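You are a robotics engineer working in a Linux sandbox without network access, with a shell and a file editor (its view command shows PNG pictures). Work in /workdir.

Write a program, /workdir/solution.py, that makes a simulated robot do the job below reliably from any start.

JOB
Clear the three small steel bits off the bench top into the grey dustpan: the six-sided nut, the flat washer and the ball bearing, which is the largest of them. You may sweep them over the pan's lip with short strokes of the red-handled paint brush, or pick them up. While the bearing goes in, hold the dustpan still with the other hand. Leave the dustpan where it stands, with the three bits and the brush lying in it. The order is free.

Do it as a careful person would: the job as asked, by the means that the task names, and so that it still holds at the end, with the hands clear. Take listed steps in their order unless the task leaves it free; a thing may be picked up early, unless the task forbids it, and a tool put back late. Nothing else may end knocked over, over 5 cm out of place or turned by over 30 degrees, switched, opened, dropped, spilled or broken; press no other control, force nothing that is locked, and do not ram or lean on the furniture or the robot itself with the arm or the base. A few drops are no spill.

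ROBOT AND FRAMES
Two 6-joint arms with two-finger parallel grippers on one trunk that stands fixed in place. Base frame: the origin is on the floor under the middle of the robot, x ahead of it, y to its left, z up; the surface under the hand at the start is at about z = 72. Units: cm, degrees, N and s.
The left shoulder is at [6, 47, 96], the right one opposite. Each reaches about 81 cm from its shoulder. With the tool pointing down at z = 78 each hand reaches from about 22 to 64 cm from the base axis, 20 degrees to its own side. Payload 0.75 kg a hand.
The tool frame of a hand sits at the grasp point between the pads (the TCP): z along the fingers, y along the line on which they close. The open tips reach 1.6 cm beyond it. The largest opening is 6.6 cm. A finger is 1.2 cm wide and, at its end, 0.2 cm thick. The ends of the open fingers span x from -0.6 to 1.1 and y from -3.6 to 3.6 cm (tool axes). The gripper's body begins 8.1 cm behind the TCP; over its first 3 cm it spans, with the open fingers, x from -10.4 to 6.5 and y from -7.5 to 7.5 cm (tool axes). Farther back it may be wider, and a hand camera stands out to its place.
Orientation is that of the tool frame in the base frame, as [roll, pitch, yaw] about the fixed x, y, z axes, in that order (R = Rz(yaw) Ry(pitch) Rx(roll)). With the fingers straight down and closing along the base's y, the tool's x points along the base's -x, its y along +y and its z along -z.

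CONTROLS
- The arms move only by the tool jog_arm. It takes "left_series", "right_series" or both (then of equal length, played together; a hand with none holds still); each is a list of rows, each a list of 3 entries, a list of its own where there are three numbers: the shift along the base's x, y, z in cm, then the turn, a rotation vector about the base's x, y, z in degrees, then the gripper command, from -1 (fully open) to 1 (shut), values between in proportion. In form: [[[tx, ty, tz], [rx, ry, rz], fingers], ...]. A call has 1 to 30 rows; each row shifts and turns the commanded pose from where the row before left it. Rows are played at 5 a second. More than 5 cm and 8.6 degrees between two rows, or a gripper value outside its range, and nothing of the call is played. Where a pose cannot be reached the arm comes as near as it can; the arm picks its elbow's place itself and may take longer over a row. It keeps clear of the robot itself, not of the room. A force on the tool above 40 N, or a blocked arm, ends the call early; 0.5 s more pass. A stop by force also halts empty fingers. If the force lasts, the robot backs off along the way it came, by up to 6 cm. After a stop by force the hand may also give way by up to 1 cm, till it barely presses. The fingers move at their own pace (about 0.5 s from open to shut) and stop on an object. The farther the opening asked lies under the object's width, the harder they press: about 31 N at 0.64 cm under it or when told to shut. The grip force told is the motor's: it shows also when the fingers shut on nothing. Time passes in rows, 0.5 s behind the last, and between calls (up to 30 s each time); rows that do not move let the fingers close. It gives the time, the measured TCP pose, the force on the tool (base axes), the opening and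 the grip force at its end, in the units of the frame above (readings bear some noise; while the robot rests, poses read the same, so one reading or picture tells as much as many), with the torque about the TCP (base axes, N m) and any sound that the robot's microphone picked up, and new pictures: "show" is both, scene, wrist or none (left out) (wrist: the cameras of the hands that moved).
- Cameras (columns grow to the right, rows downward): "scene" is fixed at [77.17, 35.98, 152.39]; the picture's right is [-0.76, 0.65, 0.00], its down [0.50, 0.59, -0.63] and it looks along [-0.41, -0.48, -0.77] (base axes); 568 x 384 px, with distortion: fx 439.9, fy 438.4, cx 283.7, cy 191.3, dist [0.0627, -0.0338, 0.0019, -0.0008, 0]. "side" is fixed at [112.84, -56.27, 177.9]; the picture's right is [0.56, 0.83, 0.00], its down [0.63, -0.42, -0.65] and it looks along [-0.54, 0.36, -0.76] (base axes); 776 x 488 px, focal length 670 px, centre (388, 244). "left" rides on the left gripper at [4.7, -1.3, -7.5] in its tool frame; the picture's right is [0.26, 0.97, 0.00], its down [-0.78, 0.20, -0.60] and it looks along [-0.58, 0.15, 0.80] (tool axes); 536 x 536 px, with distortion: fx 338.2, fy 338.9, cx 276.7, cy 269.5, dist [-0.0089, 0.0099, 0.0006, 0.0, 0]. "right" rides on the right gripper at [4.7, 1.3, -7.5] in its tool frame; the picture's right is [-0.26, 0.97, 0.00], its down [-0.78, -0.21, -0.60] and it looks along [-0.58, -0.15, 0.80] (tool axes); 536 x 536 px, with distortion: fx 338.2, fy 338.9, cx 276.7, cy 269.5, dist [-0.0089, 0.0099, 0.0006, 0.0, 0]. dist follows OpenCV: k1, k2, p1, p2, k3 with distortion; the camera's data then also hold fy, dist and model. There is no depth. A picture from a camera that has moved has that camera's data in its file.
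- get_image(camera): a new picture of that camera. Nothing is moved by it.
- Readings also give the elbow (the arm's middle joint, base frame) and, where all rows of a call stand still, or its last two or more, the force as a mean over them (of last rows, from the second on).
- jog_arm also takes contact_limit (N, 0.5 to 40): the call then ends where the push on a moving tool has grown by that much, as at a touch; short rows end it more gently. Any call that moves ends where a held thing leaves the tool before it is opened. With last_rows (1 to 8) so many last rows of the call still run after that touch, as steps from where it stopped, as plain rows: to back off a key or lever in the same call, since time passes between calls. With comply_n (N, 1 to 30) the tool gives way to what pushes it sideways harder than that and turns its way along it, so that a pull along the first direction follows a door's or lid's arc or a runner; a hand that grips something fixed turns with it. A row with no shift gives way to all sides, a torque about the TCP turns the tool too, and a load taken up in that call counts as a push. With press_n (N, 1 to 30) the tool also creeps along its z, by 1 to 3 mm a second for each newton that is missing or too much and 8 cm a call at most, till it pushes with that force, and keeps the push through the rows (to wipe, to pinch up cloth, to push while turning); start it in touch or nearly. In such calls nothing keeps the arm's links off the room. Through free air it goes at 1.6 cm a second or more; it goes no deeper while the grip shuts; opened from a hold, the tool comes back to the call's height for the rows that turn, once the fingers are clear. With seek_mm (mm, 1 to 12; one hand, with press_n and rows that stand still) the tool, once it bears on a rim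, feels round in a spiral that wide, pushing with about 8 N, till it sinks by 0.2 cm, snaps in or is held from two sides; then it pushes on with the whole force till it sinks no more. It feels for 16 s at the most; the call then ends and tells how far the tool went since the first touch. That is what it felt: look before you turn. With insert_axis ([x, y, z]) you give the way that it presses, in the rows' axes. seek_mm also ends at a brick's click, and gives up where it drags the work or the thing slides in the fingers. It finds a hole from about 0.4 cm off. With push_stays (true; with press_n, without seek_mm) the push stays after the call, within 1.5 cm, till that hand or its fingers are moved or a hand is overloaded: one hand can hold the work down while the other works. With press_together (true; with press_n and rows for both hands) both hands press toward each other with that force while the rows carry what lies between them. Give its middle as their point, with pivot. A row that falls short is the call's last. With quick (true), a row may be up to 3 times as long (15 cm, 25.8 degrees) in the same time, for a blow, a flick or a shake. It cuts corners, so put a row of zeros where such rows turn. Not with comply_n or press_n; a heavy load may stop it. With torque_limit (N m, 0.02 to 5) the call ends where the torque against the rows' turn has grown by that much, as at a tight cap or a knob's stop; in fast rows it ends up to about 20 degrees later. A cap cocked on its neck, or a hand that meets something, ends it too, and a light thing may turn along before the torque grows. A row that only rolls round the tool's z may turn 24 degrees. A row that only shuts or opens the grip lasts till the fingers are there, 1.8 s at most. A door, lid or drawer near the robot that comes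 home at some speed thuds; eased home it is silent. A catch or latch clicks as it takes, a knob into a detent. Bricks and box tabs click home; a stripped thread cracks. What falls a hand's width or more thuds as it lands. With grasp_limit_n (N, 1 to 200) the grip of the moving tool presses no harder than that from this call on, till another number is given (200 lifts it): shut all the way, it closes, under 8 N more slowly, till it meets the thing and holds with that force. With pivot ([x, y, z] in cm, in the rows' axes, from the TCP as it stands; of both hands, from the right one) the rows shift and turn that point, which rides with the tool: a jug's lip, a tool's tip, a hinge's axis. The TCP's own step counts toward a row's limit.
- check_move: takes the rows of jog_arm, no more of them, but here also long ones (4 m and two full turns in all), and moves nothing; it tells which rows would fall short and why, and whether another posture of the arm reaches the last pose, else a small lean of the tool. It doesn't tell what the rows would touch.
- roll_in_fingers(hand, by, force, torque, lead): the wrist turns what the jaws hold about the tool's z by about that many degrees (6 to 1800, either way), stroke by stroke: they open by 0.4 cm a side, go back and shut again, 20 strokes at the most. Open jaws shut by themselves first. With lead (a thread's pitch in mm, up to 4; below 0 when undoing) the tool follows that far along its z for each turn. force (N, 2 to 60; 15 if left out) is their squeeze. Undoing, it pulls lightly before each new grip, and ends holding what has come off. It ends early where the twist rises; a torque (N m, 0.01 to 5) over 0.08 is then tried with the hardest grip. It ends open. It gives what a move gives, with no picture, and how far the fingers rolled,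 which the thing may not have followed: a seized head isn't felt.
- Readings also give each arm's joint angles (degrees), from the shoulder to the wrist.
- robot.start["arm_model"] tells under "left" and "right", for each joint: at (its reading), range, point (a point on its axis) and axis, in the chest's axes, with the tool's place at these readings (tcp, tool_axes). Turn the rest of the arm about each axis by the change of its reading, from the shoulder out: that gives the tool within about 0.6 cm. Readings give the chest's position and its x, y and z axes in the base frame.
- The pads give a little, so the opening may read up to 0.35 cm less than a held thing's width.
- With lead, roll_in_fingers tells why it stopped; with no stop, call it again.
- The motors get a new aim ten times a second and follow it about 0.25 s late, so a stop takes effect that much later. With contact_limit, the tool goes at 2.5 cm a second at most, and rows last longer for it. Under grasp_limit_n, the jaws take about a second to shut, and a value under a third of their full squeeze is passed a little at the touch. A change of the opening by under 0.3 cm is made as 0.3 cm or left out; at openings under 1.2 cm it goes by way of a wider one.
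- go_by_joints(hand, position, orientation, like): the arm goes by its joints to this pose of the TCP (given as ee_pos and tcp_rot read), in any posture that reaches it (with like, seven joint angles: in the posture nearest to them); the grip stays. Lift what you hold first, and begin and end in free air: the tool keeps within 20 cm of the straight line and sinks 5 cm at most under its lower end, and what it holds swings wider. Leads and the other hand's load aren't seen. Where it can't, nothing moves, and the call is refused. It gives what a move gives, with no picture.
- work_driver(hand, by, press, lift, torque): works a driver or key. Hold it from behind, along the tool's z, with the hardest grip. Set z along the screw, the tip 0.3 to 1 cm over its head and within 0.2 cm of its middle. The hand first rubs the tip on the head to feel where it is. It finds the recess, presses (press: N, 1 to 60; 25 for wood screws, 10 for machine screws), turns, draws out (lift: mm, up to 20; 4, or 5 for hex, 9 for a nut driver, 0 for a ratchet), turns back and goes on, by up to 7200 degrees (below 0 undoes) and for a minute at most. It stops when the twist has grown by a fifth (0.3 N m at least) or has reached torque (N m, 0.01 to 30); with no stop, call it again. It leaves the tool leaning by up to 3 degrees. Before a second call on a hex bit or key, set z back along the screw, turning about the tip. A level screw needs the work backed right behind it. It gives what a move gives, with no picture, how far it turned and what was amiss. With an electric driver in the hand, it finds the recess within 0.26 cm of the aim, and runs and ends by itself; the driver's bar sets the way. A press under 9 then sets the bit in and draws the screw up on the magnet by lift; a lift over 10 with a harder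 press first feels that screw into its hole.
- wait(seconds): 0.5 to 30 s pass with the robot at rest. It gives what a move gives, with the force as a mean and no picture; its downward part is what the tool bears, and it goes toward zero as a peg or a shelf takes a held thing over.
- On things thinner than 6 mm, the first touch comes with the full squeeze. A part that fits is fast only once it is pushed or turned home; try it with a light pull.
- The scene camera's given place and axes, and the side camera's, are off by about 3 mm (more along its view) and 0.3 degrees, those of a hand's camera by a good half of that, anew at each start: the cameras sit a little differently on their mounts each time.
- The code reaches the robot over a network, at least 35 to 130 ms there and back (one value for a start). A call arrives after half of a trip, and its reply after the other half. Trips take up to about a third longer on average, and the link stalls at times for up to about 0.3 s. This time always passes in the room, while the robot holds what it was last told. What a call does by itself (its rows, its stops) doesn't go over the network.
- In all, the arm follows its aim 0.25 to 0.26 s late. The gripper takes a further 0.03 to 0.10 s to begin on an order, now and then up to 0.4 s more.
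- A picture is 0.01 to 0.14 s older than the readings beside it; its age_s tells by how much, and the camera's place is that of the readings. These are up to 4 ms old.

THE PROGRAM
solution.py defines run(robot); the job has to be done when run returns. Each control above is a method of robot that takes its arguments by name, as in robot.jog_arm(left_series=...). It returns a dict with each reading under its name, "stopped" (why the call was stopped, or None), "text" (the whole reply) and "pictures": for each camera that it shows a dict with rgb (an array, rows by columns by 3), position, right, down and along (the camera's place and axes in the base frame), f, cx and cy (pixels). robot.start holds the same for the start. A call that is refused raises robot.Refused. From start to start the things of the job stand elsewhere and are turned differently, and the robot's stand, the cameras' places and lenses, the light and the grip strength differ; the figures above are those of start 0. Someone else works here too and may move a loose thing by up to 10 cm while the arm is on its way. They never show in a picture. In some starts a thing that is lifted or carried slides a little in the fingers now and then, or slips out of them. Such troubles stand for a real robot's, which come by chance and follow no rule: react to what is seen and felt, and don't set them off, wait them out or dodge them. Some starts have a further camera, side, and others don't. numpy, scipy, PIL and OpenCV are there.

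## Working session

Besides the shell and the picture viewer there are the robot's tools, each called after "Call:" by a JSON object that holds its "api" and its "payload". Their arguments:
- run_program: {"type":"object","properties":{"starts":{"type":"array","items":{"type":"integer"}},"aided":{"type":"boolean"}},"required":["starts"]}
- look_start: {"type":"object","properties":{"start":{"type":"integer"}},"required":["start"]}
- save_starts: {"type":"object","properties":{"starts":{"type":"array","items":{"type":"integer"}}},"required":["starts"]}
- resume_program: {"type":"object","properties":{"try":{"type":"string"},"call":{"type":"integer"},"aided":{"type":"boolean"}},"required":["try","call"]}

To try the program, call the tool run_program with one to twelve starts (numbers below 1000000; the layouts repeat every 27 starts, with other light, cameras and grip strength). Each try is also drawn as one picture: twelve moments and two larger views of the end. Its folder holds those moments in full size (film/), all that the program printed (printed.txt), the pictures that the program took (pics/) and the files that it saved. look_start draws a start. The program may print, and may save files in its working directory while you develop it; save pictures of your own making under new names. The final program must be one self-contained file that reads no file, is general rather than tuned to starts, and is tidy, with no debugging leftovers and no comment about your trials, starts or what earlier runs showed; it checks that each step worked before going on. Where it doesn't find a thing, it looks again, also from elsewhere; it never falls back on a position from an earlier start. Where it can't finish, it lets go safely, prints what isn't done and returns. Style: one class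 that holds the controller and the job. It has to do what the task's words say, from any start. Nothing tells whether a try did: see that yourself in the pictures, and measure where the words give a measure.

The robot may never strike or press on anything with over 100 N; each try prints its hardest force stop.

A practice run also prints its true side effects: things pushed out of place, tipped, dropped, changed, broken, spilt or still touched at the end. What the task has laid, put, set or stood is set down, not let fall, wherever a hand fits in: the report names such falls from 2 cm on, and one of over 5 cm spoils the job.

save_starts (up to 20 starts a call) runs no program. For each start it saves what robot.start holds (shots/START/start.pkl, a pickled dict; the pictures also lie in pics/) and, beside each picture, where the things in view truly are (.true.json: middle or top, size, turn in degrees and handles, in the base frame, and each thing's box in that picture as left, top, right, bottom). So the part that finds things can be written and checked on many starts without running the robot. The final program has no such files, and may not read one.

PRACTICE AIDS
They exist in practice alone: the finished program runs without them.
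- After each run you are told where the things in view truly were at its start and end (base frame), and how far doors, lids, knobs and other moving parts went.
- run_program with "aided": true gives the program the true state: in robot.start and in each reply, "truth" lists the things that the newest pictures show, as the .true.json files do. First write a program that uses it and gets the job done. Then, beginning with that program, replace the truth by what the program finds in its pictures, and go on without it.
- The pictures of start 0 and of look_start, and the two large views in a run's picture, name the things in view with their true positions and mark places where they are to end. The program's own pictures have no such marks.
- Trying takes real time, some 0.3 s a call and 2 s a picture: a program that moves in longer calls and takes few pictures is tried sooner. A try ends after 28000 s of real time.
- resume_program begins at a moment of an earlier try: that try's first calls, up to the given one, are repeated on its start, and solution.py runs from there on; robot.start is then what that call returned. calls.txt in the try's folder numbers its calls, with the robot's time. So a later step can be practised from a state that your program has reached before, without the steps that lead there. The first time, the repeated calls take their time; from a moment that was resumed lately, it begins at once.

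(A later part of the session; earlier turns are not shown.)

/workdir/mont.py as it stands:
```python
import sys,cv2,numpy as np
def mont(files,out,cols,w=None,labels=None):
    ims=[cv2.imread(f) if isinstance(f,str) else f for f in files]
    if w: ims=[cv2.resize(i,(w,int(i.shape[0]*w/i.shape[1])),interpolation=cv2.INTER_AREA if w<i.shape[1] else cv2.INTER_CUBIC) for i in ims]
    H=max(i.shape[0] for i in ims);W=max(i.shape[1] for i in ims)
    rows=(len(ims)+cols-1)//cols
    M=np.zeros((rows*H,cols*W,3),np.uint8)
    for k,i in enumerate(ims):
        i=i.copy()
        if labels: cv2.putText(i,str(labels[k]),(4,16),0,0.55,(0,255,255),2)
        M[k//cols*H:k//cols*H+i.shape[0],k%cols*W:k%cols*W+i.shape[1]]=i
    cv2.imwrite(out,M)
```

View /workdir/v/a.png

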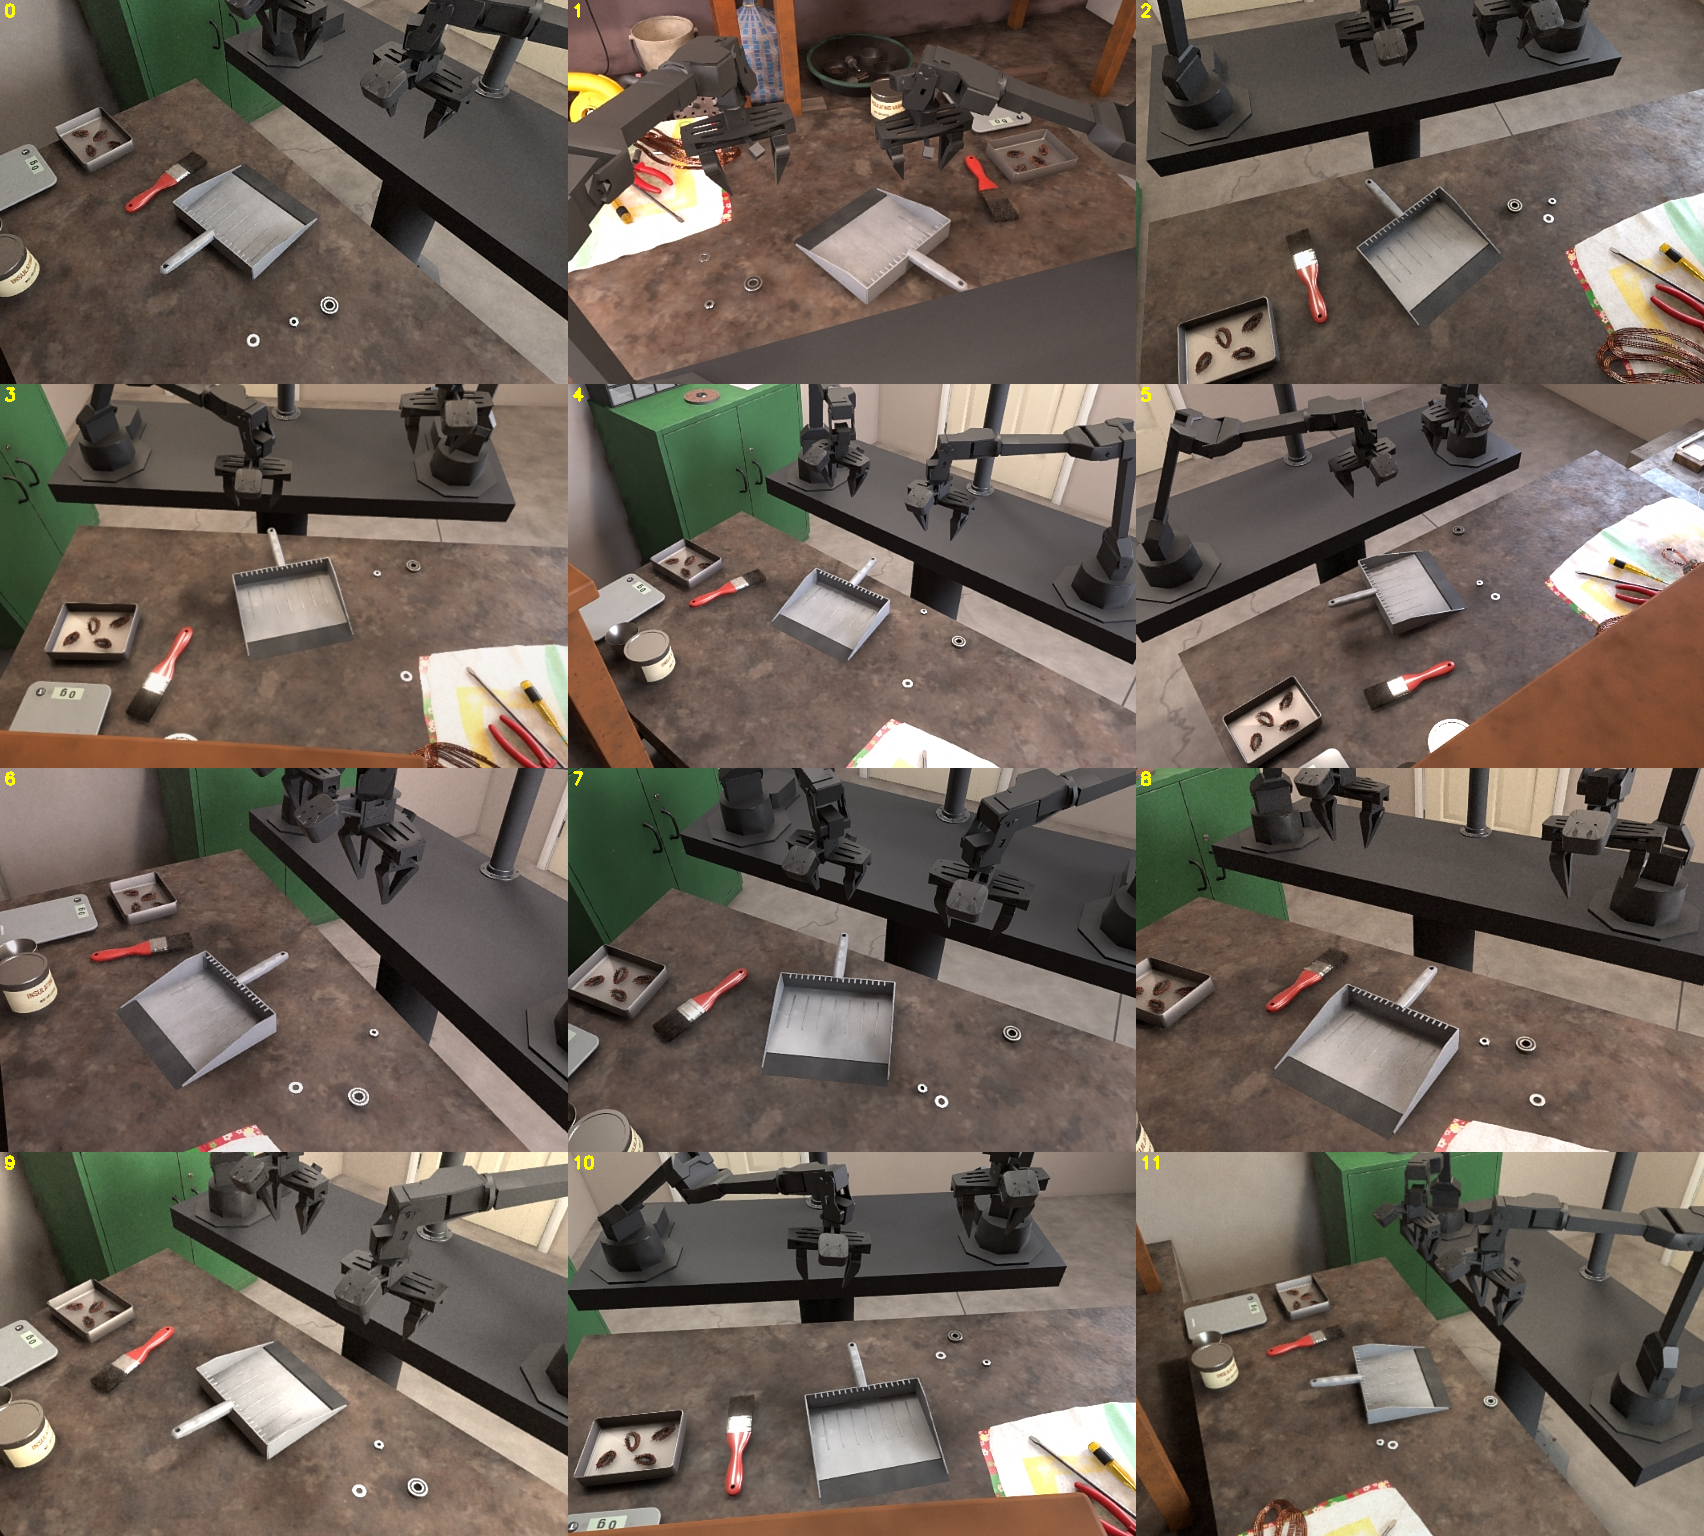

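View /workdir/v/c.png

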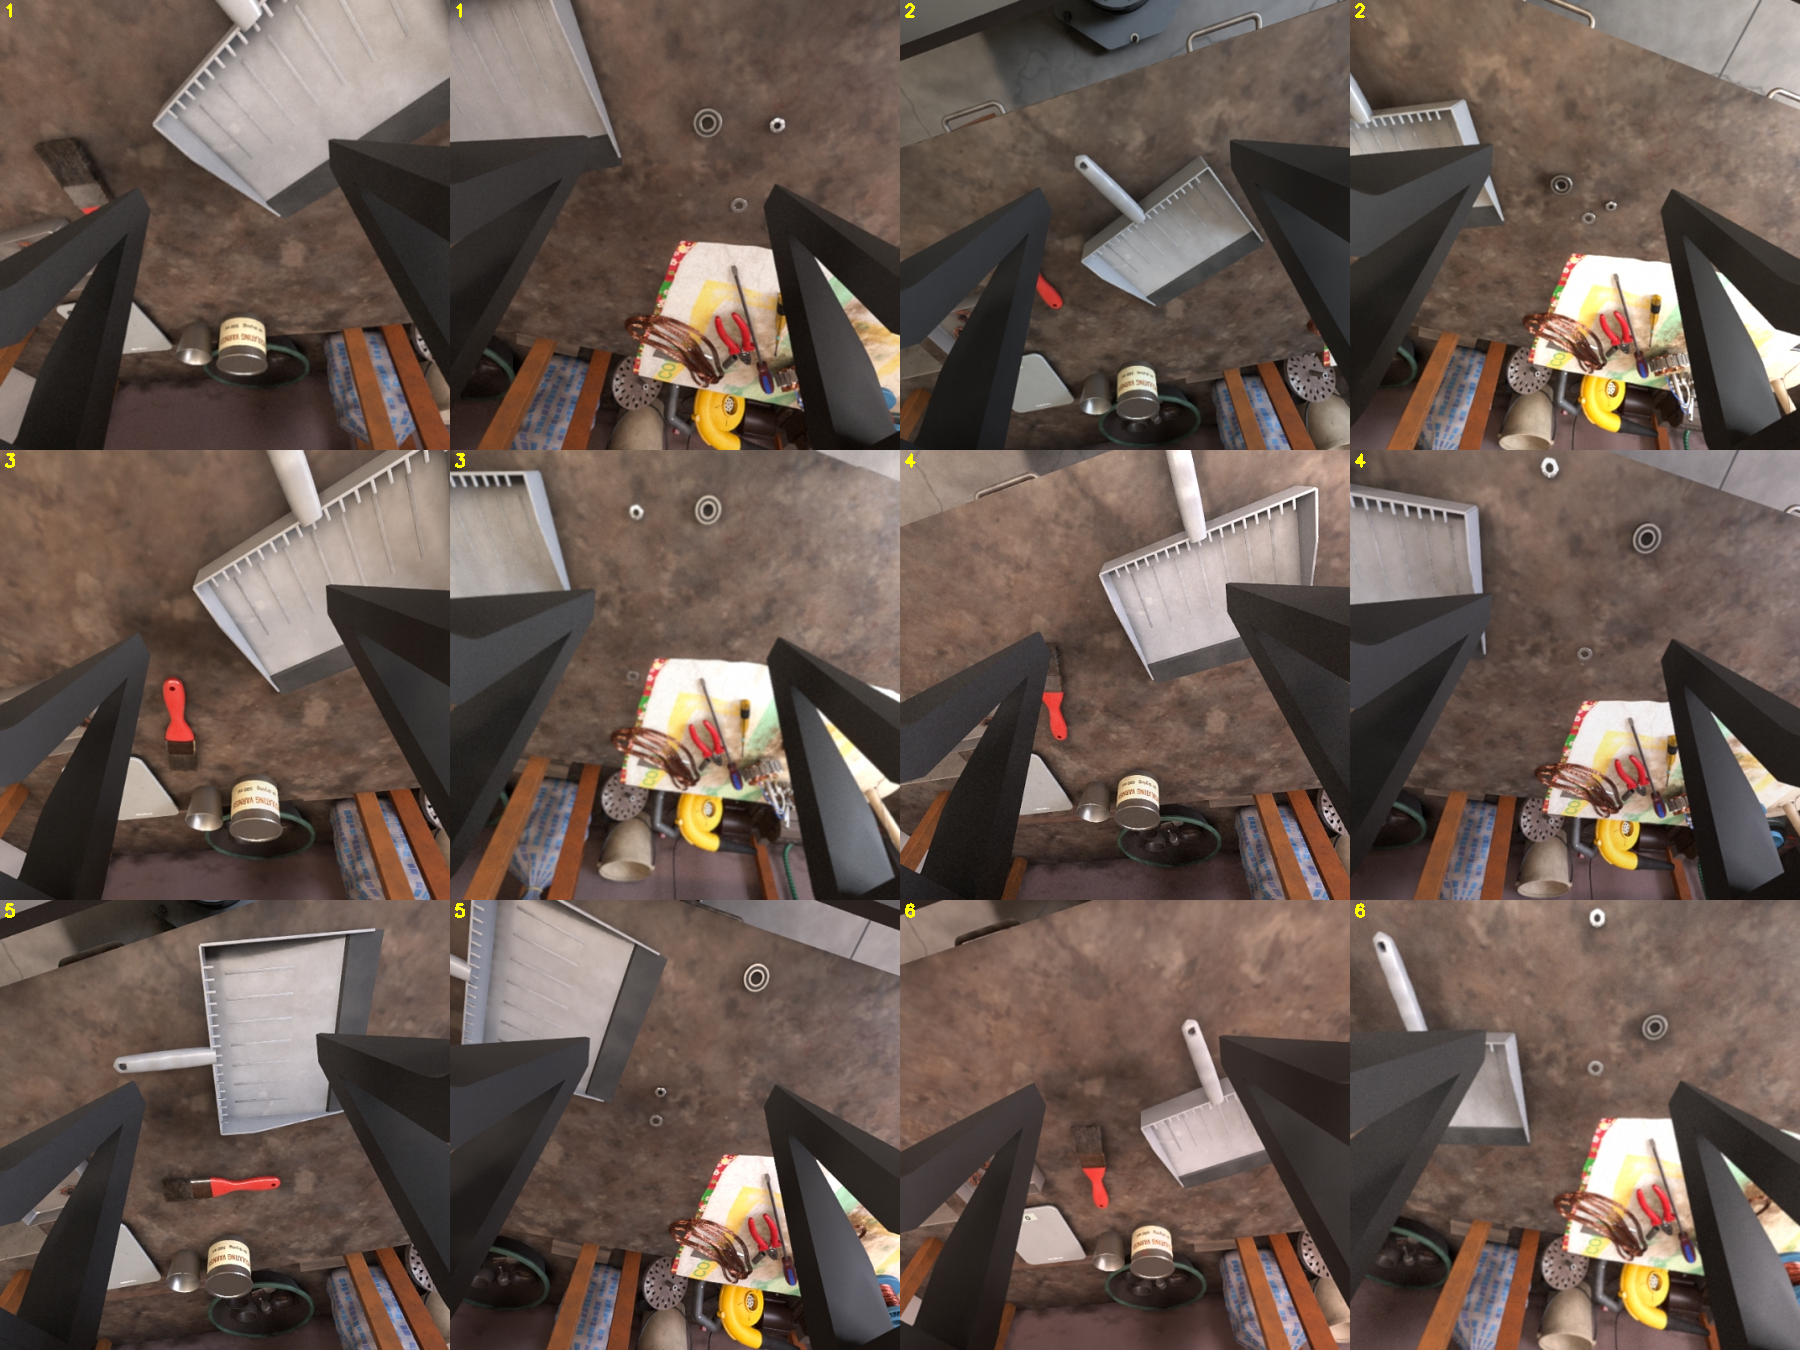

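```bash
cd /workdir; cat > lib0.py <<'E'
import json,pickle,numpy as np,cv2
from scipy.spatial.transform import Rotation as Rot
def load(s): return pickle.load(open(f'shots/{s}/start.pkl','rb'))
def truth(s):
    T={}
    for c in ['scene','side','left','right']:
        try:
            for t in json.load(open(f'shots/{s}/pics/000_{c}.true.json'))['things']: T[t['name']]=t
        except FileNotFoundError: pass
    return T
def proj(p,P):
    R=np.array([p['right'],p['down'],p['along']]); q=(np.asarray(P,float)-p['position'])@R.T
    z=np.maximum(q[...,2],1e-3);x=q[...,0]/z;y=q[...,1]/z
    d=p.get('dist',np.zeros(5)); r2=np.minimum(x*x+y*y,2); k=1+d[0]*r2+d[1]*r2*r2
    xd=x*k+2*d[2]*x*y+d[3]*(r2+2*x*x); yd=y*k+d[2]*(r2+2*y*y)+2*d[3]*x*y
    return np.stack([p['f']*xd+p['cx'],p.get('fy',p['f'])*yd+p['cy']],-1)
def ortho(p,x0,x1,y0,y1,res,z=72):
    xs=np.arange(x1,x0,-res);ys=np.arange(y1,y0,-res)
    X,Y=np.meshgrid(xs,ys,indexing='ij')
    uv=proj(p,np.stack([X,Y,np.full_like(X,z)],-1)).astype(np.float32)
    return cv2.remap(p['rgb'],uv[...,0],uv[...,1],cv2.INTER_CUBIC)
E
python3 -c "
from lib0 import *
from mont import *
ims=[]
for s in (0,2):
    st=load(s);T=truth(s)
    for c in ('scene','side','left','right'):
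        o=ortho(st['pictures'][c],15,85,-55,55,0.125)[...,::-1].copy()
        for t in T.values():
            if 'centre' in t: cv2.drawMarker(o,(int((55-t['centre'][1])*8),int((85-t['centre'][0])*8)),(0,255,0),0,8)
        ims.append(o)
mont(ims[:4],'v/a.png',2)
im=cv2.imread('shots/0/pics/000_side.png')[0:150,230:520]; im2=cv2.imread('shots/5/pics/000_scene.png')[0:130,150:400]
im3=cv2.imread('shots/1/pics/000_scene.png')[20:210,100:420]; im4=cv2.imread('shots/6/pics/000_scene.png')[0:150,250:460]
g=lambda i:(255*(i/255.)**0.55).astype(np.uint8)
mont([g(i) for i in (im,im2,im3,im4)],'v/b.png',2,w=800)
"
```

```text
(no output)
```

View /workdir/v/a.png

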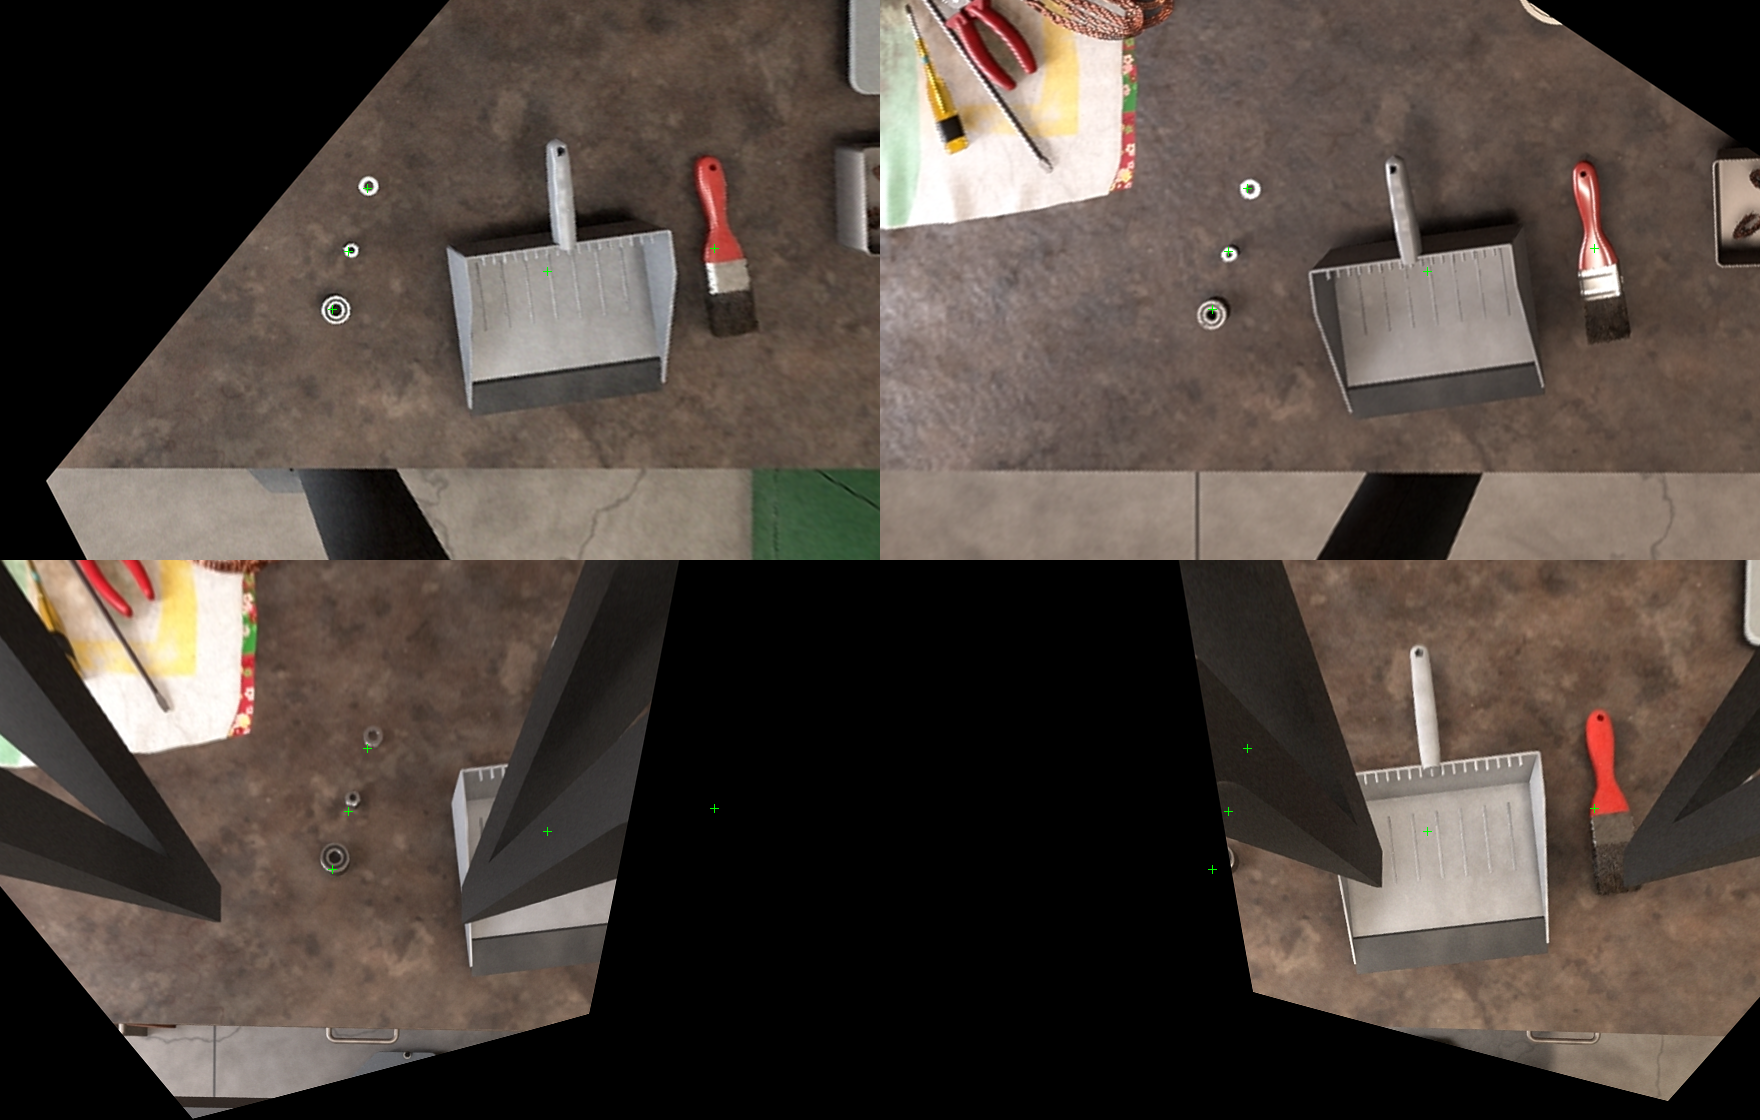

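View /workdir/v/b.png

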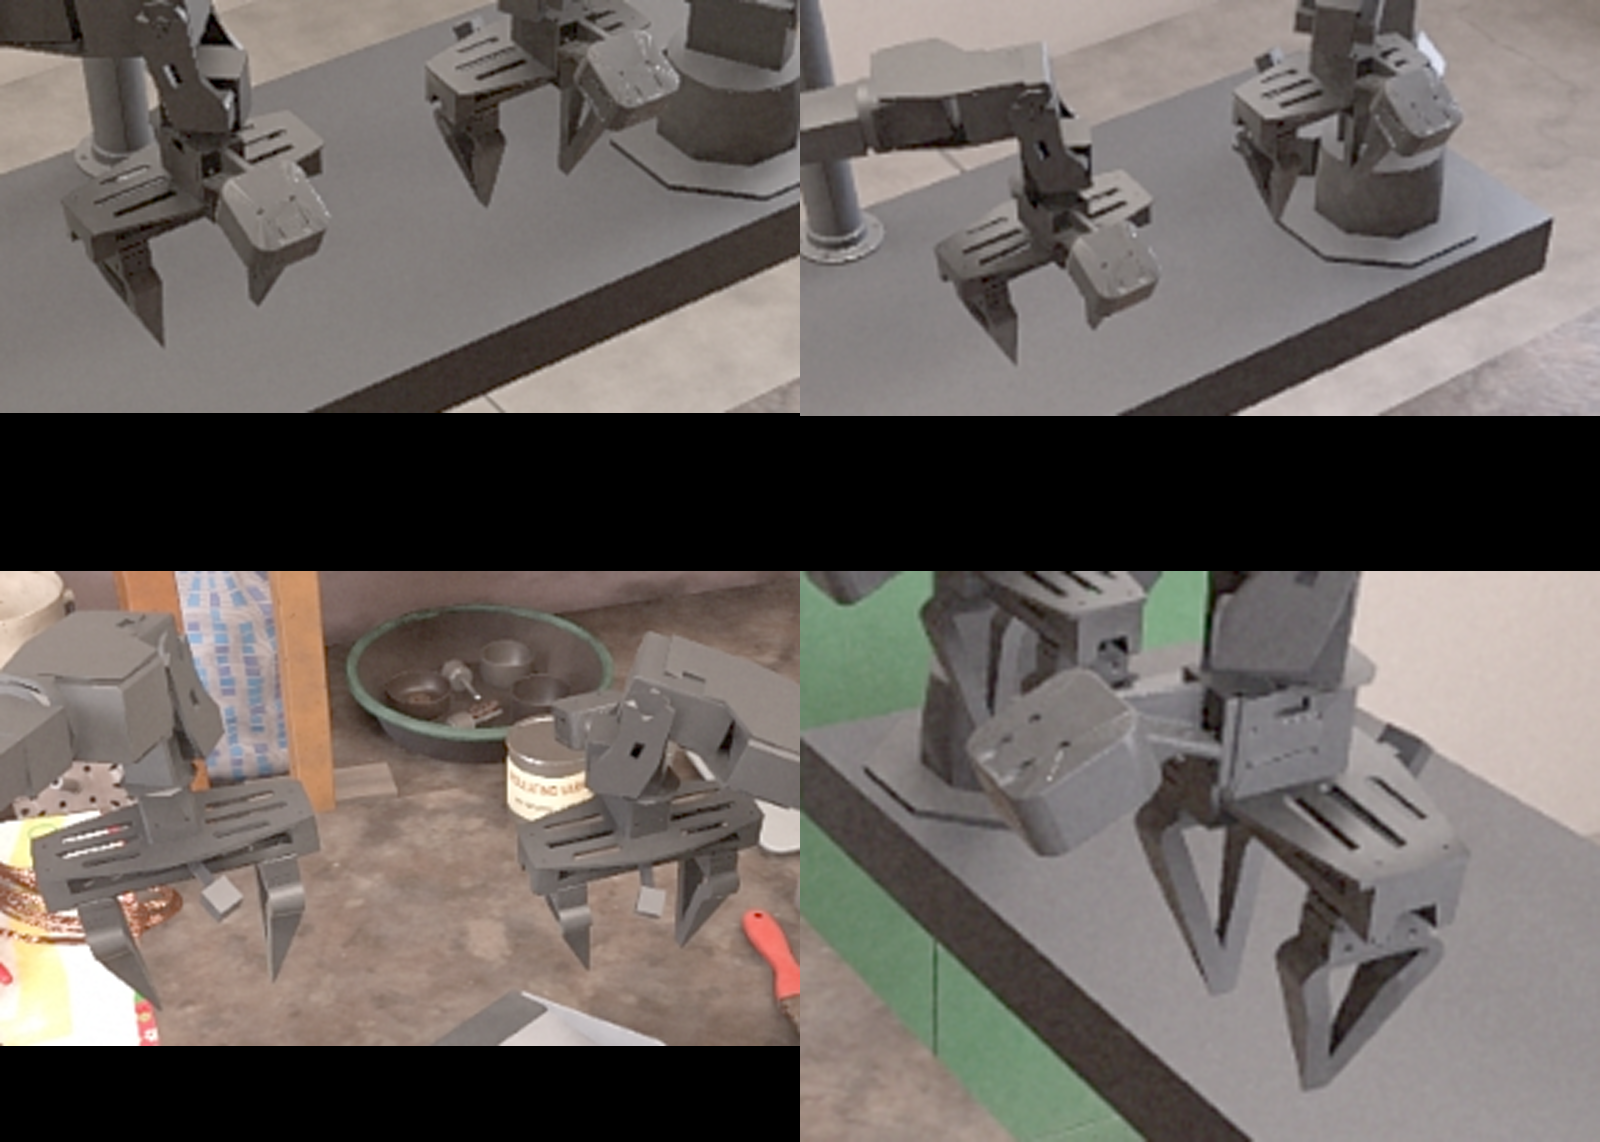

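```bash
cd /workdir; cat > solution.py <<'E'
import numpy as np, pickle, time
from scipy.spatial.transform import Rotation as Rot
np.set_printoptions(precision=2,suppress=True,linewidth=200)
LOG=[]
def run(robot):
    st=robot.start
    print([k for k in st], [a for a in dir(robot) if a[0]!='_'])
    T={t['name']:t for t in st['truth']} if isinstance(st['truth'],list) else st['truth']
    print(T)
    h='left'
    S={'r':st,'p':np.array(st['left_ee_pos']),'R':Rot.from_euler('xyz',st['left_tcp_rot'],degrees=True),'g':-1}
    def rep(tag,r):
        S['r']=r
        Rr=Rot.from_euler('xyz',r['left_tcp_rot'],degrees=True)
        print(tag,'t',r['time_s'],'cmd',S['p'],'read-cmd',np.array(r['left_ee_pos'])-S['p'],'rot',(Rr*S['R'].inv()).as_rotvec(degrees=True),'F',r['left_wrist_force'],'w',r['left_width'],r['left_gripper_force'],r['stopped'],r['left_joint angles'])
        LOG.append((tag,r))
    def go(tag,p,R,g=None,step=3,show='wrist',**k):
        if g is not None: S['g']=g
        d=np.array(p)-S['p']; w=(R*S['R'].inv()).as_rotvec(degrees=True)
        n=int(max(1,np.ceil(np.linalg.norm(d)/step),np.ceil(np.linalg.norm(w)/7)))
        r=robot.jog_arm(left_series=[[list(d/n),list(w/n),S['g']]]*n,show=show,**k)
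        S['p']=np.array(p,float);S['R']=R
        rep(tag,r); return r
    D=Rot.from_euler('xyz',[180,0,180],degrees=True)
    w=np.array(T['washer']['centre'])
    r=go('a',[w[0],w[1],92],D); print(r['text'])
    r=robot.wait(seconds=1);rep('wait',r)
    r=go('zero',S['p'],D,show='none')
    r=go('zero',S['p'],D,show='none')
    go('b',[w[0],w[1],85],D)
    go('c',[w[0],w[1],80],D,g=-0.3)
    go('d',[w[0],w[1],77],D)
    for i in range(3): go('x',S['p']+[0.2,0,0],D,show='none')
    for i in range(3): go('x',S['p']-[0.2,0,0],D,show='none')
    for i in range(3): go('y',S['p']+[0,0.2,0],D,show='none')
    for i in range(3): go('y',S['p']-[0,0.2,0],D,show='none')
    go('e',[w[0],w[1],75.5],D)
    for i in range(8): go('z',S['p']-[0,0,0.4],D,show='wrist' if i%2 else 'none')
    r=go('close',S['p'],D,g=1);print(r['text'])
    go('up',S['p']+[0,0,5],D,show='both')
    go('down',S['p']-[0,0,4],D)
    go('open',S['p'],D,g=-0.3)
    go('up',S['p']+[0,0,12],D)
    go('turn',S['p'],Rot.from_euler('z',-45,degrees=True)*D)
    go('tilt',S['p']+[8,-8,0],Rot.from_euler('z',-45,degrees=True)*Rot.from_euler('y',-25,degrees=True)*D)
    go('tilt2',S['p']+[0,0,-4],S['R'],show='both')
    print(robot.check_move(left_series=[[[25,-10,0],[0,0,0],0]]))
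    r=robot.get_image(camera='side'); print(r.keys(), r['text'])
    pickle.dump([('start',st)]+LOG,open('log.pkl','wb'))
E
```

```text
(no output)
```

Call:
{"api": "run_program", "payload": {"starts": [4], "aided": true}}

```text
start 4: the program ran to its end; ended at 35 s after 38 calls; force stops 1, the hardest at 40 N; side effects: none; picture: runs/003_start4/film.png
truly, at the start (base frame, cm): nut middle [29.0, 11.6, 72.4], turned 36.0 degrees; dustpan middle [40.3, -7.5, 75.2], turned 6.0 degrees; washer middle [51.5, 21.6, 72.1], turned 88.0 degrees; spare bearing middle [32.9, 24.5, 72.5], turned 68.0 degrees; paint brush middle [56.3, -36.5, 72.8], turned 165.0 degrees
truly, at the end (base frame, cm): nut middle [29.0, 11.6, 72.4], turned 36.0 degrees; dustpan middle [40.3, -7.5, 75.2], turned 6.0 degrees; washer middle [50.8, 29.0, 72.1], turned 82.0 degrees; spare bearing middle [32.9, 24.5, 72.5], turned 68.0 degrees; paint brush middle [56.3, -36.5, 72.8], turned 165.0 degrees; thin copper skein middle [88.5, 32.6, 72.8]; taped screwdriver middle [75.6, 48.2, 72.9], turned 21.0 degrees; pliers middle [82.5, 41.4, 73.0], turned 38.0 degrees; thick copper skein middle [88.4, 34.4, 72.4]; thick copper skein middle [90.2, 31.9, 72.5]; pliers handle middle [80.6, 42.9, 73.0], turned to -0.0 degrees (shut 0.0, open 32.0); thin copper skein middle [92.2, 31.8, 72.5]; pin punch middle [89.2, 35.6, 72.5], turned -105.0 degrees; packing plate middle [93.1, 32.6, 72.3], turned -94.0 degrees; pipe drift middle [89.3, 43.1, 72.9], turned -9.0 degrees
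truly, parts that move: pliers handle turns from 0 (shut) to 32 (open) degrees: -0 at the start, -0 to -0 on the way, -0 at the end
eft hand would fall short': 'row 1 (row 1: joint 2 at its end (1 is at the shoulder); short by 21.8 cm and 0.0 degrees; no clear posture reaches the last pose from here)', 'truth': [{'name': 'nut', 'centre': [29.0, 11.6, 72.4], 'size': [1.9, 1.6, 0.8], 'yaw': 36.0, 'tilt': 0, 'foot_top_z': [72.0, 72.8]}, {'name': 'dustpan', 'centre': [40.3, -7.5, 75.2], 'size': [34.3, 24.5, 6.4], 'yaw': 6.0, 'tilt': 0, 'foot_top_z': [72.0, 78.4], 'handles': [[28.5, -8.7, 76.9]]}, {'name': 'washer', 'centre': [50.8, 29.0, 72.1], 'size': [2.4, 2.4, 0.3], 'yaw': 82.0, 'tilt': 0, 'foot_top_z': [72.0, 72.3]}, {'name': 'spare bearing', 'centre': [32.9, 24.5, 72.5], 'size': [3.5, 3.3, 1.1], 'yaw': 68.0, 'tilt': 0, 'foot_top_z': [72.0, 73.1]}, {'name': 'paint brush', 'centre': [56.3, -36.5, 72.8], 'size': [22.0, 5.1, 1.7], 'yaw': 165.0, 'tilt': 0, 'foot_top_z': [72.0, 73.7], 'handles': [[62.5, -38.2, 72.8]]}, {'name': 'thin copper skein', 'centre': [88.5, 32.6, 72.8], 'corners': [[97.5, 41.1, 72.9], [95.9, 41.9, 72.9], [80.8, 23.8, 72.7], [83.3, 22.2, 72.7]], 'top_z': 73.3}, {'name': 'taped screwdriver', 'centre': [75.6, 48.2, 72.9], 'size': [19.4, 1.9, 2.2], 'yaw': 21.0, 'tilt': 30, 'foot_top_z': [71.2, 74.7]}, {'name': 'pliers', 'centre': [82.5, 41.4, 73.0], 'size': [16.4, 4.2, 1.7], 'yaw': 38.0, 'tilt': 0, 'foot_top_z': [72.1, 73.8]}, {'name': 'thick copper skein', 'centre': [88.4, 34.4, 72.4], 'corners': [[99.2, 42.6, 72.3], [96.1, 44.3, 72.3], [80.3, 25.3, 72.3], [82.2, 22.3, 72.1]], 'top_z': 72.8}, {'name': 'thick copper skein', 'centre': [90.2, 31.9, 72.5], 'corners': [[100.3, 42.6, 72.3], [98.5, 43.9, 72.5], [81.6, 22.3, 72.4], [85.6, 19.0, 72.1]], 'top_z':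 73.2}, {'name': 'pliers handle', 'centre': [80.6, 42.9, 73.0], 'moves': 'turns', 'axis': [0.0, 0.0, -1.0], 'pivot': [85.4, 44.8, 73.0], 'now': -0.0, 'shut_open': [0.0, 32.0]}, {'name': 'thin copper skein', 'centre': [92.2, 31.8, 72.5], 'corners': [[102.5, 41.3, 72.4], [101.0, 42.1, 72.6], [84.2, 21.1, 72.5], [86.0, 19.6, 72.4]], 'top_z': 73.1}, {'name': 'pin punch', 'centre': [89.2, 35.6, 72.5], 'size': [7.5, 0.8, 0.7], 'yaw': -105.0, 'tilt': 0, 'foot_top_z': [72.1, 72.9]}, {'name': 'packing plate', 'centre': [93.1, 32.6, 72.3], 'size': [11.9, 3.0, 0.2], 'yaw': -94.0, 'tilt': 0, 'foot_top_z': [72.1, 72.4]}, {'name': 'pipe drift', 'centre': [89.3, 43.1, 72.9], 'size': [4.0, 1.7, 1.7], 'yaw': -9.0, 'tilt': 22, 'foot_top_z': [71.8, 74.1]}], 'pictures': {}}
dict_keys(['stopped', 'text', 'taken', 'truth', 'pictures']) taken
```

```bash
cd /workdir; ls runs/003_start4 runs/003_start4/pics | head -50; cut -c1-260 runs/003_start4/printed.txt | grep -v "^\[{" | head -90; head -5 runs/003_start4/calls.txt | cut -c1-200
```

```text
runs/003_start4:
calls.txt
film
film.png
log.pkl
pics
printed.txt
solution.py

runs/003_start4/pics:
000_left.json
000_left.png
000_right.json
000_right.png
000_scene.json
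000_scene.png
000_side.json
000_side.png
001_left.json
001_left.png
006_left.json
006_left.png
007_left.json
007_left.png
008_left.json
008_left.png
023_left.json
023_left.png
025_left.json
025_left.png
027_left.json
027_left.png
030_left.json
030_left.png
032_left.json
032_left.png
033_left.json
033_left.png
034_left.json
034_left.png
034_scene.json
034_scene.png
035_left.json
035_left.png
036_left.json
036_left.png
037_left.json
037_left.png
038_left.json
038_left.png
['stopped', 'text', 'time_s', 'left_ee_pos', 'left_tcp_rot', 'left_wrist_force', 'left_wrist_torque', 'left_width', 'left_gripper_force', 'left_joint angles', 'left_elbow', 'right_ee_pos', 'right_tcp_rot', 'right_wrist_force', 'right_wrist_torque', 'right_widt
{'nut': {'name': 'nut', 'centre': [29.0, 11.6, 72.4], 'size': [1.9, 1.6, 0.8], 'yaw': 36.0, 'tilt': 0, 'foot_top_z': [72.0, 72.8]}, 'dustpan': {'name': 'dustpan', 'centre': [40.3, -7.5, 75.2], 'size': [34.3, 24.5, 6.4], 'yaw': 6.0, 'tilt': 0, 'foot_top_z': [72
a t 2.2 cmd [51.5 21.6 92. ] read-cmd [-0.49  0.07  0.06] rot [-0.1  0.2  0.2] F [-18.1, 10.3, -3.6] w 6.6 0.1 None [29.3, 35.2, 0.0, 64.6, 0.2, 80.5, 29.4]
time_s: 2.2
left_ee_pos: [51.01, 21.67, 92.06]
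left_tcp_rot: [-179.9, -0.2, -179.8]
left_wrist_force: [-18.1, 10.3, -3.6]
left_wrist_torque: [-0.02, 0.04, 0.02]
left_width: 6.6
left_gripper_force: 0.1
left_joint angles: [29.3, 35.2, 0.0, 64.6, 0.2, 80.5, 29.4]
left_elbow: [25.31, 36.19, 117.1]
right_ee_pos: [32.98, -12.83, 104.13]
right_tcp_rot: [-179.6, -0.6, -179.9]
right_wrist_force: [-4.3, -3.7, -3.9]
right_wrist_torque: [0.21, -0.26, -0.06]
right_width: 6.6
right_gripper_force: 0.0
right_joint angles: [51.6, 15.5, 0.0, 72.9, 0.2, 92.2, 51.5]
right_elbow: [14.59, -36.19, 123.3]
left joints allow a turn about the tool's z of: [200.0, -140.0]
chest position: [-0.01, -0.0, 95.99]
chest axes: [[1.0, 0.0, 0.0], [0.0, 1.0, 0.0], [0.0, 0.0, 1.0]]
wait t 3.8 cmd [51.5 21.6 92. ] read-cmd [-0.39  0.06  0.03] rot [-0.1  0.1  0.2] F [-17.0, 9.1, -2.4] w 6.6 0.0 None [29.3, 35.3, 0.0, 64.3, 0.2, 80.5, 29.4]
zero t 4.6 cmd [51.5 21.6 92. ] read-cmd [-0.37  0.05  0.04] rot [-0.1  0.1  0.2] F [-17.0, 8.0, -2.4] w 6.6 0.1 None [29.3, 35.3, 0.0, 64.3, 0.2, 80.5, 29.4]
zero t 5.3 cmd [51.5 21.6 92. ] read-cmd [-0.36  0.05  0.05] rot [-0.1  0.1  0.2] F [-15.4, 9.2, -1.5] w 6.6 0.0 None [29.3, 35.4, 0.0, 64.2, 0.2, 80.5, 29.4]
b t 6.5 cmd [51.5 21.6 85. ] read-cmd [-0.21 -0.07  0.58] rot [-0.4 -0.4  0.1] F [2.8, -2.5, 5.1] w 6.6 0.0 None [29.3, 39.0, 0.0, 70.5, 0.2, 70.0, 29.3]
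c t 7.5 cmd [51.5 21.6 80. ] read-cmd [-0.19  0.06  0.47] rot [-0.5 -0.3  0.1] F [4.8, -3.2, 5.3] w 4.28 0.1 None [29.1, 43.2, 0.0, 73.2, 0.3, 63.1, 29.1]
d t 8.3 cmd [51.5 21.6 77. ] read-cmd [-0.21  0.08  0.48] rot [-0.5 -0.3  0.1] F [3.9, -2.3, 4.7] w 4.28 0.0 None [29.1, 46.2, 0.0, 73.9, 0.3, 59.5, 29.1]
x t 9.1 cmd [51.7 21.6 77. ] read-cmd [-0.51  0.13  0.09] rot [-0.3 -0.   0.1] F [-14.0, 7.0, 2.5] w 4.28 0.1 None [29.1, 46.6, 0.0, 73.9, 0.3, 59.3, 29.1]
x t 9.8 cmd [51.9 21.6 77. ] read-cmd [-0.61  0.18  0.08] rot [-0.3  0.1  0.1] F [-17.4, 8.8, 2.5] w 4.28 0.1 None [29.0, 46.8, 0.0, 73.6, 0.3, 59.6, 28.9]
x t 10.6 cmd [52.1 21.6 77. ] read-cmd [-0.61  0.11  0.08] rot [-0.3  0.1  0.1] F [-17.7, 9.3, 3.2] w 4.28 0.2 None [28.9, 47.2, 0.0, 72.8, 0.3, 60.1, 28.9]
x t 11.4 cmd [51.9 21.6 77. ] read-cmd [-0.38  0.09  0.08] rot [-0.3 -0.   0.1] F [5.7, -2.8, 3.0] w 4.28 0.0 None [28.9, 47.2, 0.0, 72.6, 0.3, 60.1, 28.9]
x t 12.2 cmd [51.7 21.6 77. ] read-cmd [-0.32  0.23 -0.16] rot [-0.2  0.3  0.1] F [8.8, -4.0, 1.7] w 4.28 0.0 None [28.9, 47.2, 0.0, 73.2, 0.3, 59.8, 28.9]
x t 12.9 cmd [51.5 21.6 77. ] read-cmd [-0.39  0.3  -0.45] rot [-0.   0.5  0.1] F [10.4, -5.4, 0.7] w 4.28 0.0 None [29.0, 47.2, 0.0, 73.8, 0.3, 59.4, 28.9]
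y t 13.7 cmd [51.5 21.8 77. ] read-cmd [-0.58  0.2  -0.71] rot [0.1 0.6 0.1] F [12.3, -7.5, -1.6] w 4.28 0.2 None [29.0, 47.2, 0.0, 74.4, 0.3, 59.0, 28.9]
y t 14.5 cmd [51.5 22.  77. ] read-cmd [-0.62  0.15 -0.8 ] rot [0.1 0.8 0.1] F [11.3, -7.0, -1.8] w 4.28 0.0 None [28.9, 47.2, 0.0, 74.6, 0.3, 58.9, 28.8]
y t 15.2 cmd [51.5 22.2 77. ] read-cmd [-0.78  0.15 -0.97] rot [0.3 1.  0.1] F [14.3, -8.7, -3.9] w 4.28 0.0 None [28.7, 47.2, 0.0, 75.1, 0.3, 58.8, 28.7]
y t 16.0 cmd [51.5 22.  77. ] read-cmd [-0.78  0.36 -0.97] rot [0.3 1.  0.2] F [1.7, -1.1, -3.6] w 4.28 0.1 None [28.7, 47.2, 0.0, 75.1, 0.3, 58.8, 28.7]
y t 16.8 cmd [51.5 21.8 77. ] read-cmd [-0.78  0.55 -0.95] rot [0.3 1.  0.1] F [-3.6, 2.7, -2.5] w 4.28 0.0 None [28.7, 47.2, 0.0, 75.1, 0.3, 58.8, 28.7]
y t 17.6 cmd [51.5 21.6 77. ] read-cmd [-0.71  0.52 -0.8 ] rot [0.2 0.8 0.1] F [-11.4, 6.8, -1.5] w 4.28 0.1 None [28.9, 47.2, 0.0, 74.7, 0.3, 59.0, 28.8]
e t 18.3 cmd [51.5 21.6 75.5] read-cmd [-0.52  0.39  0.13] rot [-0.1  0.4  0.1] F [-14.9, 8.7, 4.9] w 4.28 0.1 None [29.0, 47.9, 0.0, 74.5, 0.4, 57.9, 28.8]
z t 19.1 cmd [51.5 21.6 75.1] read-cmd [-0.41  0.34  0.24] rot [-0.2  0.1  0.1] F [-8.7, 5.6, 3.7] w 4.28 0.0 None [29.0, 48.3, 0.0, 74.5, 0.4, 57.3, 28.8]
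z t 19.9 cmd [51.5 21.6 74.7] read-cmd [-0.41  0.33  0.26] rot [-0.2  0.1  0.1] F [-9.1, 5.8, 5.7] w 4.28 0.1 None [29.0, 48.7, 0.0, 74.5, 0.4, 56.9, 28.8]
z t 20.7 cmd [51.5 21.6 74.3] read-cmd [-0.43  0.33  0.2 ] rot [-0.2  0.2  0.1] F [-8.6, 4.8, 5.0] w 4.28 0.1 None [29.0, 49.2, 0.0, 74.5, 0.4, 56.4, 28.8]
z t 21.4 cmd [51.5 21.6 73.9] read-cmd [-0.47  0.33  0.19] rot [-0.2  0.2  0.1] F [-11.0, 5.1, 5.6] w 4.28 0.2 None [29.0, 49.7, 0.0, 74.4, 0.4, 56.0, 28.8]
z t 22.2 cmd [51.5 21.6 73.5] read-cmd [-0.42  0.31  0.29] rot [-0.3 -0.   0.1] F [-6.7, 4.9, 5.6] w 4.28 0.3 None [29.0, 50.0, 0.0, 74.4, 0.4, 55.5, 28.8]
z t 23.0 cmd [51.5 21.6 73.1] read-cmd [-0.41  0.29  0.68] rot [-0.3 -0.   0.1] F [-13.1, 7.2, 8.6] w 4.28 0.0 None [29.0, 50.0, 0.0, 74.4, 0.4, 55.5, 28.8]
z t 23.8 cmd [51.5 21.6 72.7] read-cmd [-0.4   0.27  1.06] rot [-0.4  0.   0. ] F [-19.0, 11.7, 18.3] w 4.22 0.1 None [29.0, 50.1, 0.0, 74.4, 0.4, 55.4, 28.7]
z t 24.6 cmd [51.5 21.6 72.3] read-cmd [-0.36  0.28  1.45] rot [-0.4  0.  -0.3] F [-22.5, 13.5, 21.6] w 4.18 0.0 None [29.0, 50.1, 0.0, 74.3, 0.4, 55.4, 28.4]
close t 25.5 cmd [51.5 21.6 72.3] read-cmd [-0.39 -0.97  1.44] rot [-1.6  -1.1  -0.32] F [6.6, -3.9, 3.1] w 0.0 0.1 stopped in row 1 (left hand): the force on the tool passed its limit at 40 N (the readings are from after the stop); the commanded pose is now t
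time_s: 25.5
left_ee_pos: [51.11, 20.63, 73.74]
left_tcp_rot: [-178.4, 1.1, 179.7]
left_wrist_force: [6.6, -3.9, 3.1]
left_mean force: [-18.2, 7.36, 18.53]
left_wrist_torque: [0.03, 0.01, -0.07]
left_width: 0.0
left_gripper_force: 0.1
left_joint angles: [30.0, 50.2, 0.0, 74.1, 1.0, 53.9, 29.0]
left_elbow: [29.3, 33.59, 110.6]
right_ee_pos: [33.03, -12.87, 104.2]
right_tcp_rot: [-179.6, -0.6, -179.9]
right_wrist_force: [-0.9, -0.9, -1.2]
right_mean force: [-0.88, -0.65, -0.53]
right_wrist_torque: [0.01, -0.05, -0.04]
right_width: 6.6
right_gripper_force: 0.0
right_joint angles: [51.5, 15.6, 0.0, 72.8, 0.3, 92.4, 51.4]
right_elbow: [14.59, -36.19, 123.3]
left joints allow a turn about the tool's z of: [200.0, -140.0]
chest position: [-0.03, -0.0, 95.99]
chest axes: [[1.0, 0.0, 0.0002], [0.0, 1.0, 0.0], [-0.0002, 0.0, 1.0]]
stops so far: 1, the hardest at 40 N
stopped in row 1 (left hand): the force on the tool passed its limit at 40 N (the readings are from after the stop); the commanded pose is now the measured one
up t 26.5 cmd [51.5 21.6 77.3] read-cmd [-0.71 -0.76  0.07] rot [-1.1 -0.1 -0.3] F [6.7, -3.8, -7.3] w 0.0 0.1 None [30.0, 46.2, 0.0, 74.1, 1.0, 59.1, 29.0]
down t 27.5 cmd [51.5 21.6 73.3] read-cmd [-0.06 -1.14  2.39] rot [-2.11 -2.09 -0.34] F [4.7, -2.7, 4.7] w 0.0 0.0 None [30.0, 48.0, 0.0, 74.2, 1.0, 55.0, 29.0]
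open t 28.5 cmd [51.5 21.6 73.3] read-cmd [-0.11 -1.16  2.2 ] rot [-2.2  -1.9  -0.24] F [-1.0, 0.5, 4.1] w 4.32 0.1 None [30.0, 48.2, 0.0, 74.3, 1.2, 54.9, 29.0]
up t 29.9 cmd [51.5 21.6 85.3] read-cmd [-0.65 -0.84 -0.11] rot [-1.   0.3 -0.5] F [-0.7, 1.4, -7.8] w 4.32 0.0 None [29.9, 39.5, 0.0, 70.4, 1.1, 69.9, 29.0]
turn t 31.9 cmd [51.5 21.6 85.3] read-cmd [-0.37 -1.11  1.35] rot [-2.62  1.49 -0.02] F [-14.1, 6.8, -2.9] w 4.32 0.0 None [29.3, 39.4, 0.0, 67.6, 3.1, 73.0, -16.7]
tilt t 33.3 cmd [59.5 13.6 85.3] read-cmd [-0.29 -0.67  1.62] rot [-2.08  1.51 -0.99] F [-19.4, 11.9, 1.8] w 4.32 0.1 None [29.8, 46.9, 0.0, 57.0, 11.5, 52.7, -20.8]
tilt2 t 34.3 cmd [59.5 13.6 81.3] read-cmd [ 0.02 -1.07  2.18] rot [-2.71  0.73 -0.97] F [5.5, -2.8, 5.5] w 4.32 0.1 None [29.9, 49.9, 0.0, 58.5, 12.5, 47.4, -22.1]
{'stopped': None, 'text': 'left hand would fall short: row 1 (row 1: joint 2 at its end (1 is at the shoulder); short by 21.8 cm and 0.0 degrees; no clear posture reaches the last pose from here)', 'left hand would fall short': 'row 1 (row 1: joint 2 at its en
dict_keys(['stopped', 'text', 'taken', 'truth', 'pictures']) taken
1 2.2 s jog_arm
2 3.8 s wait
3 4.6 s jog_arm
4 5.3 s jog_arm
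5 6.5 s jog_arm
```

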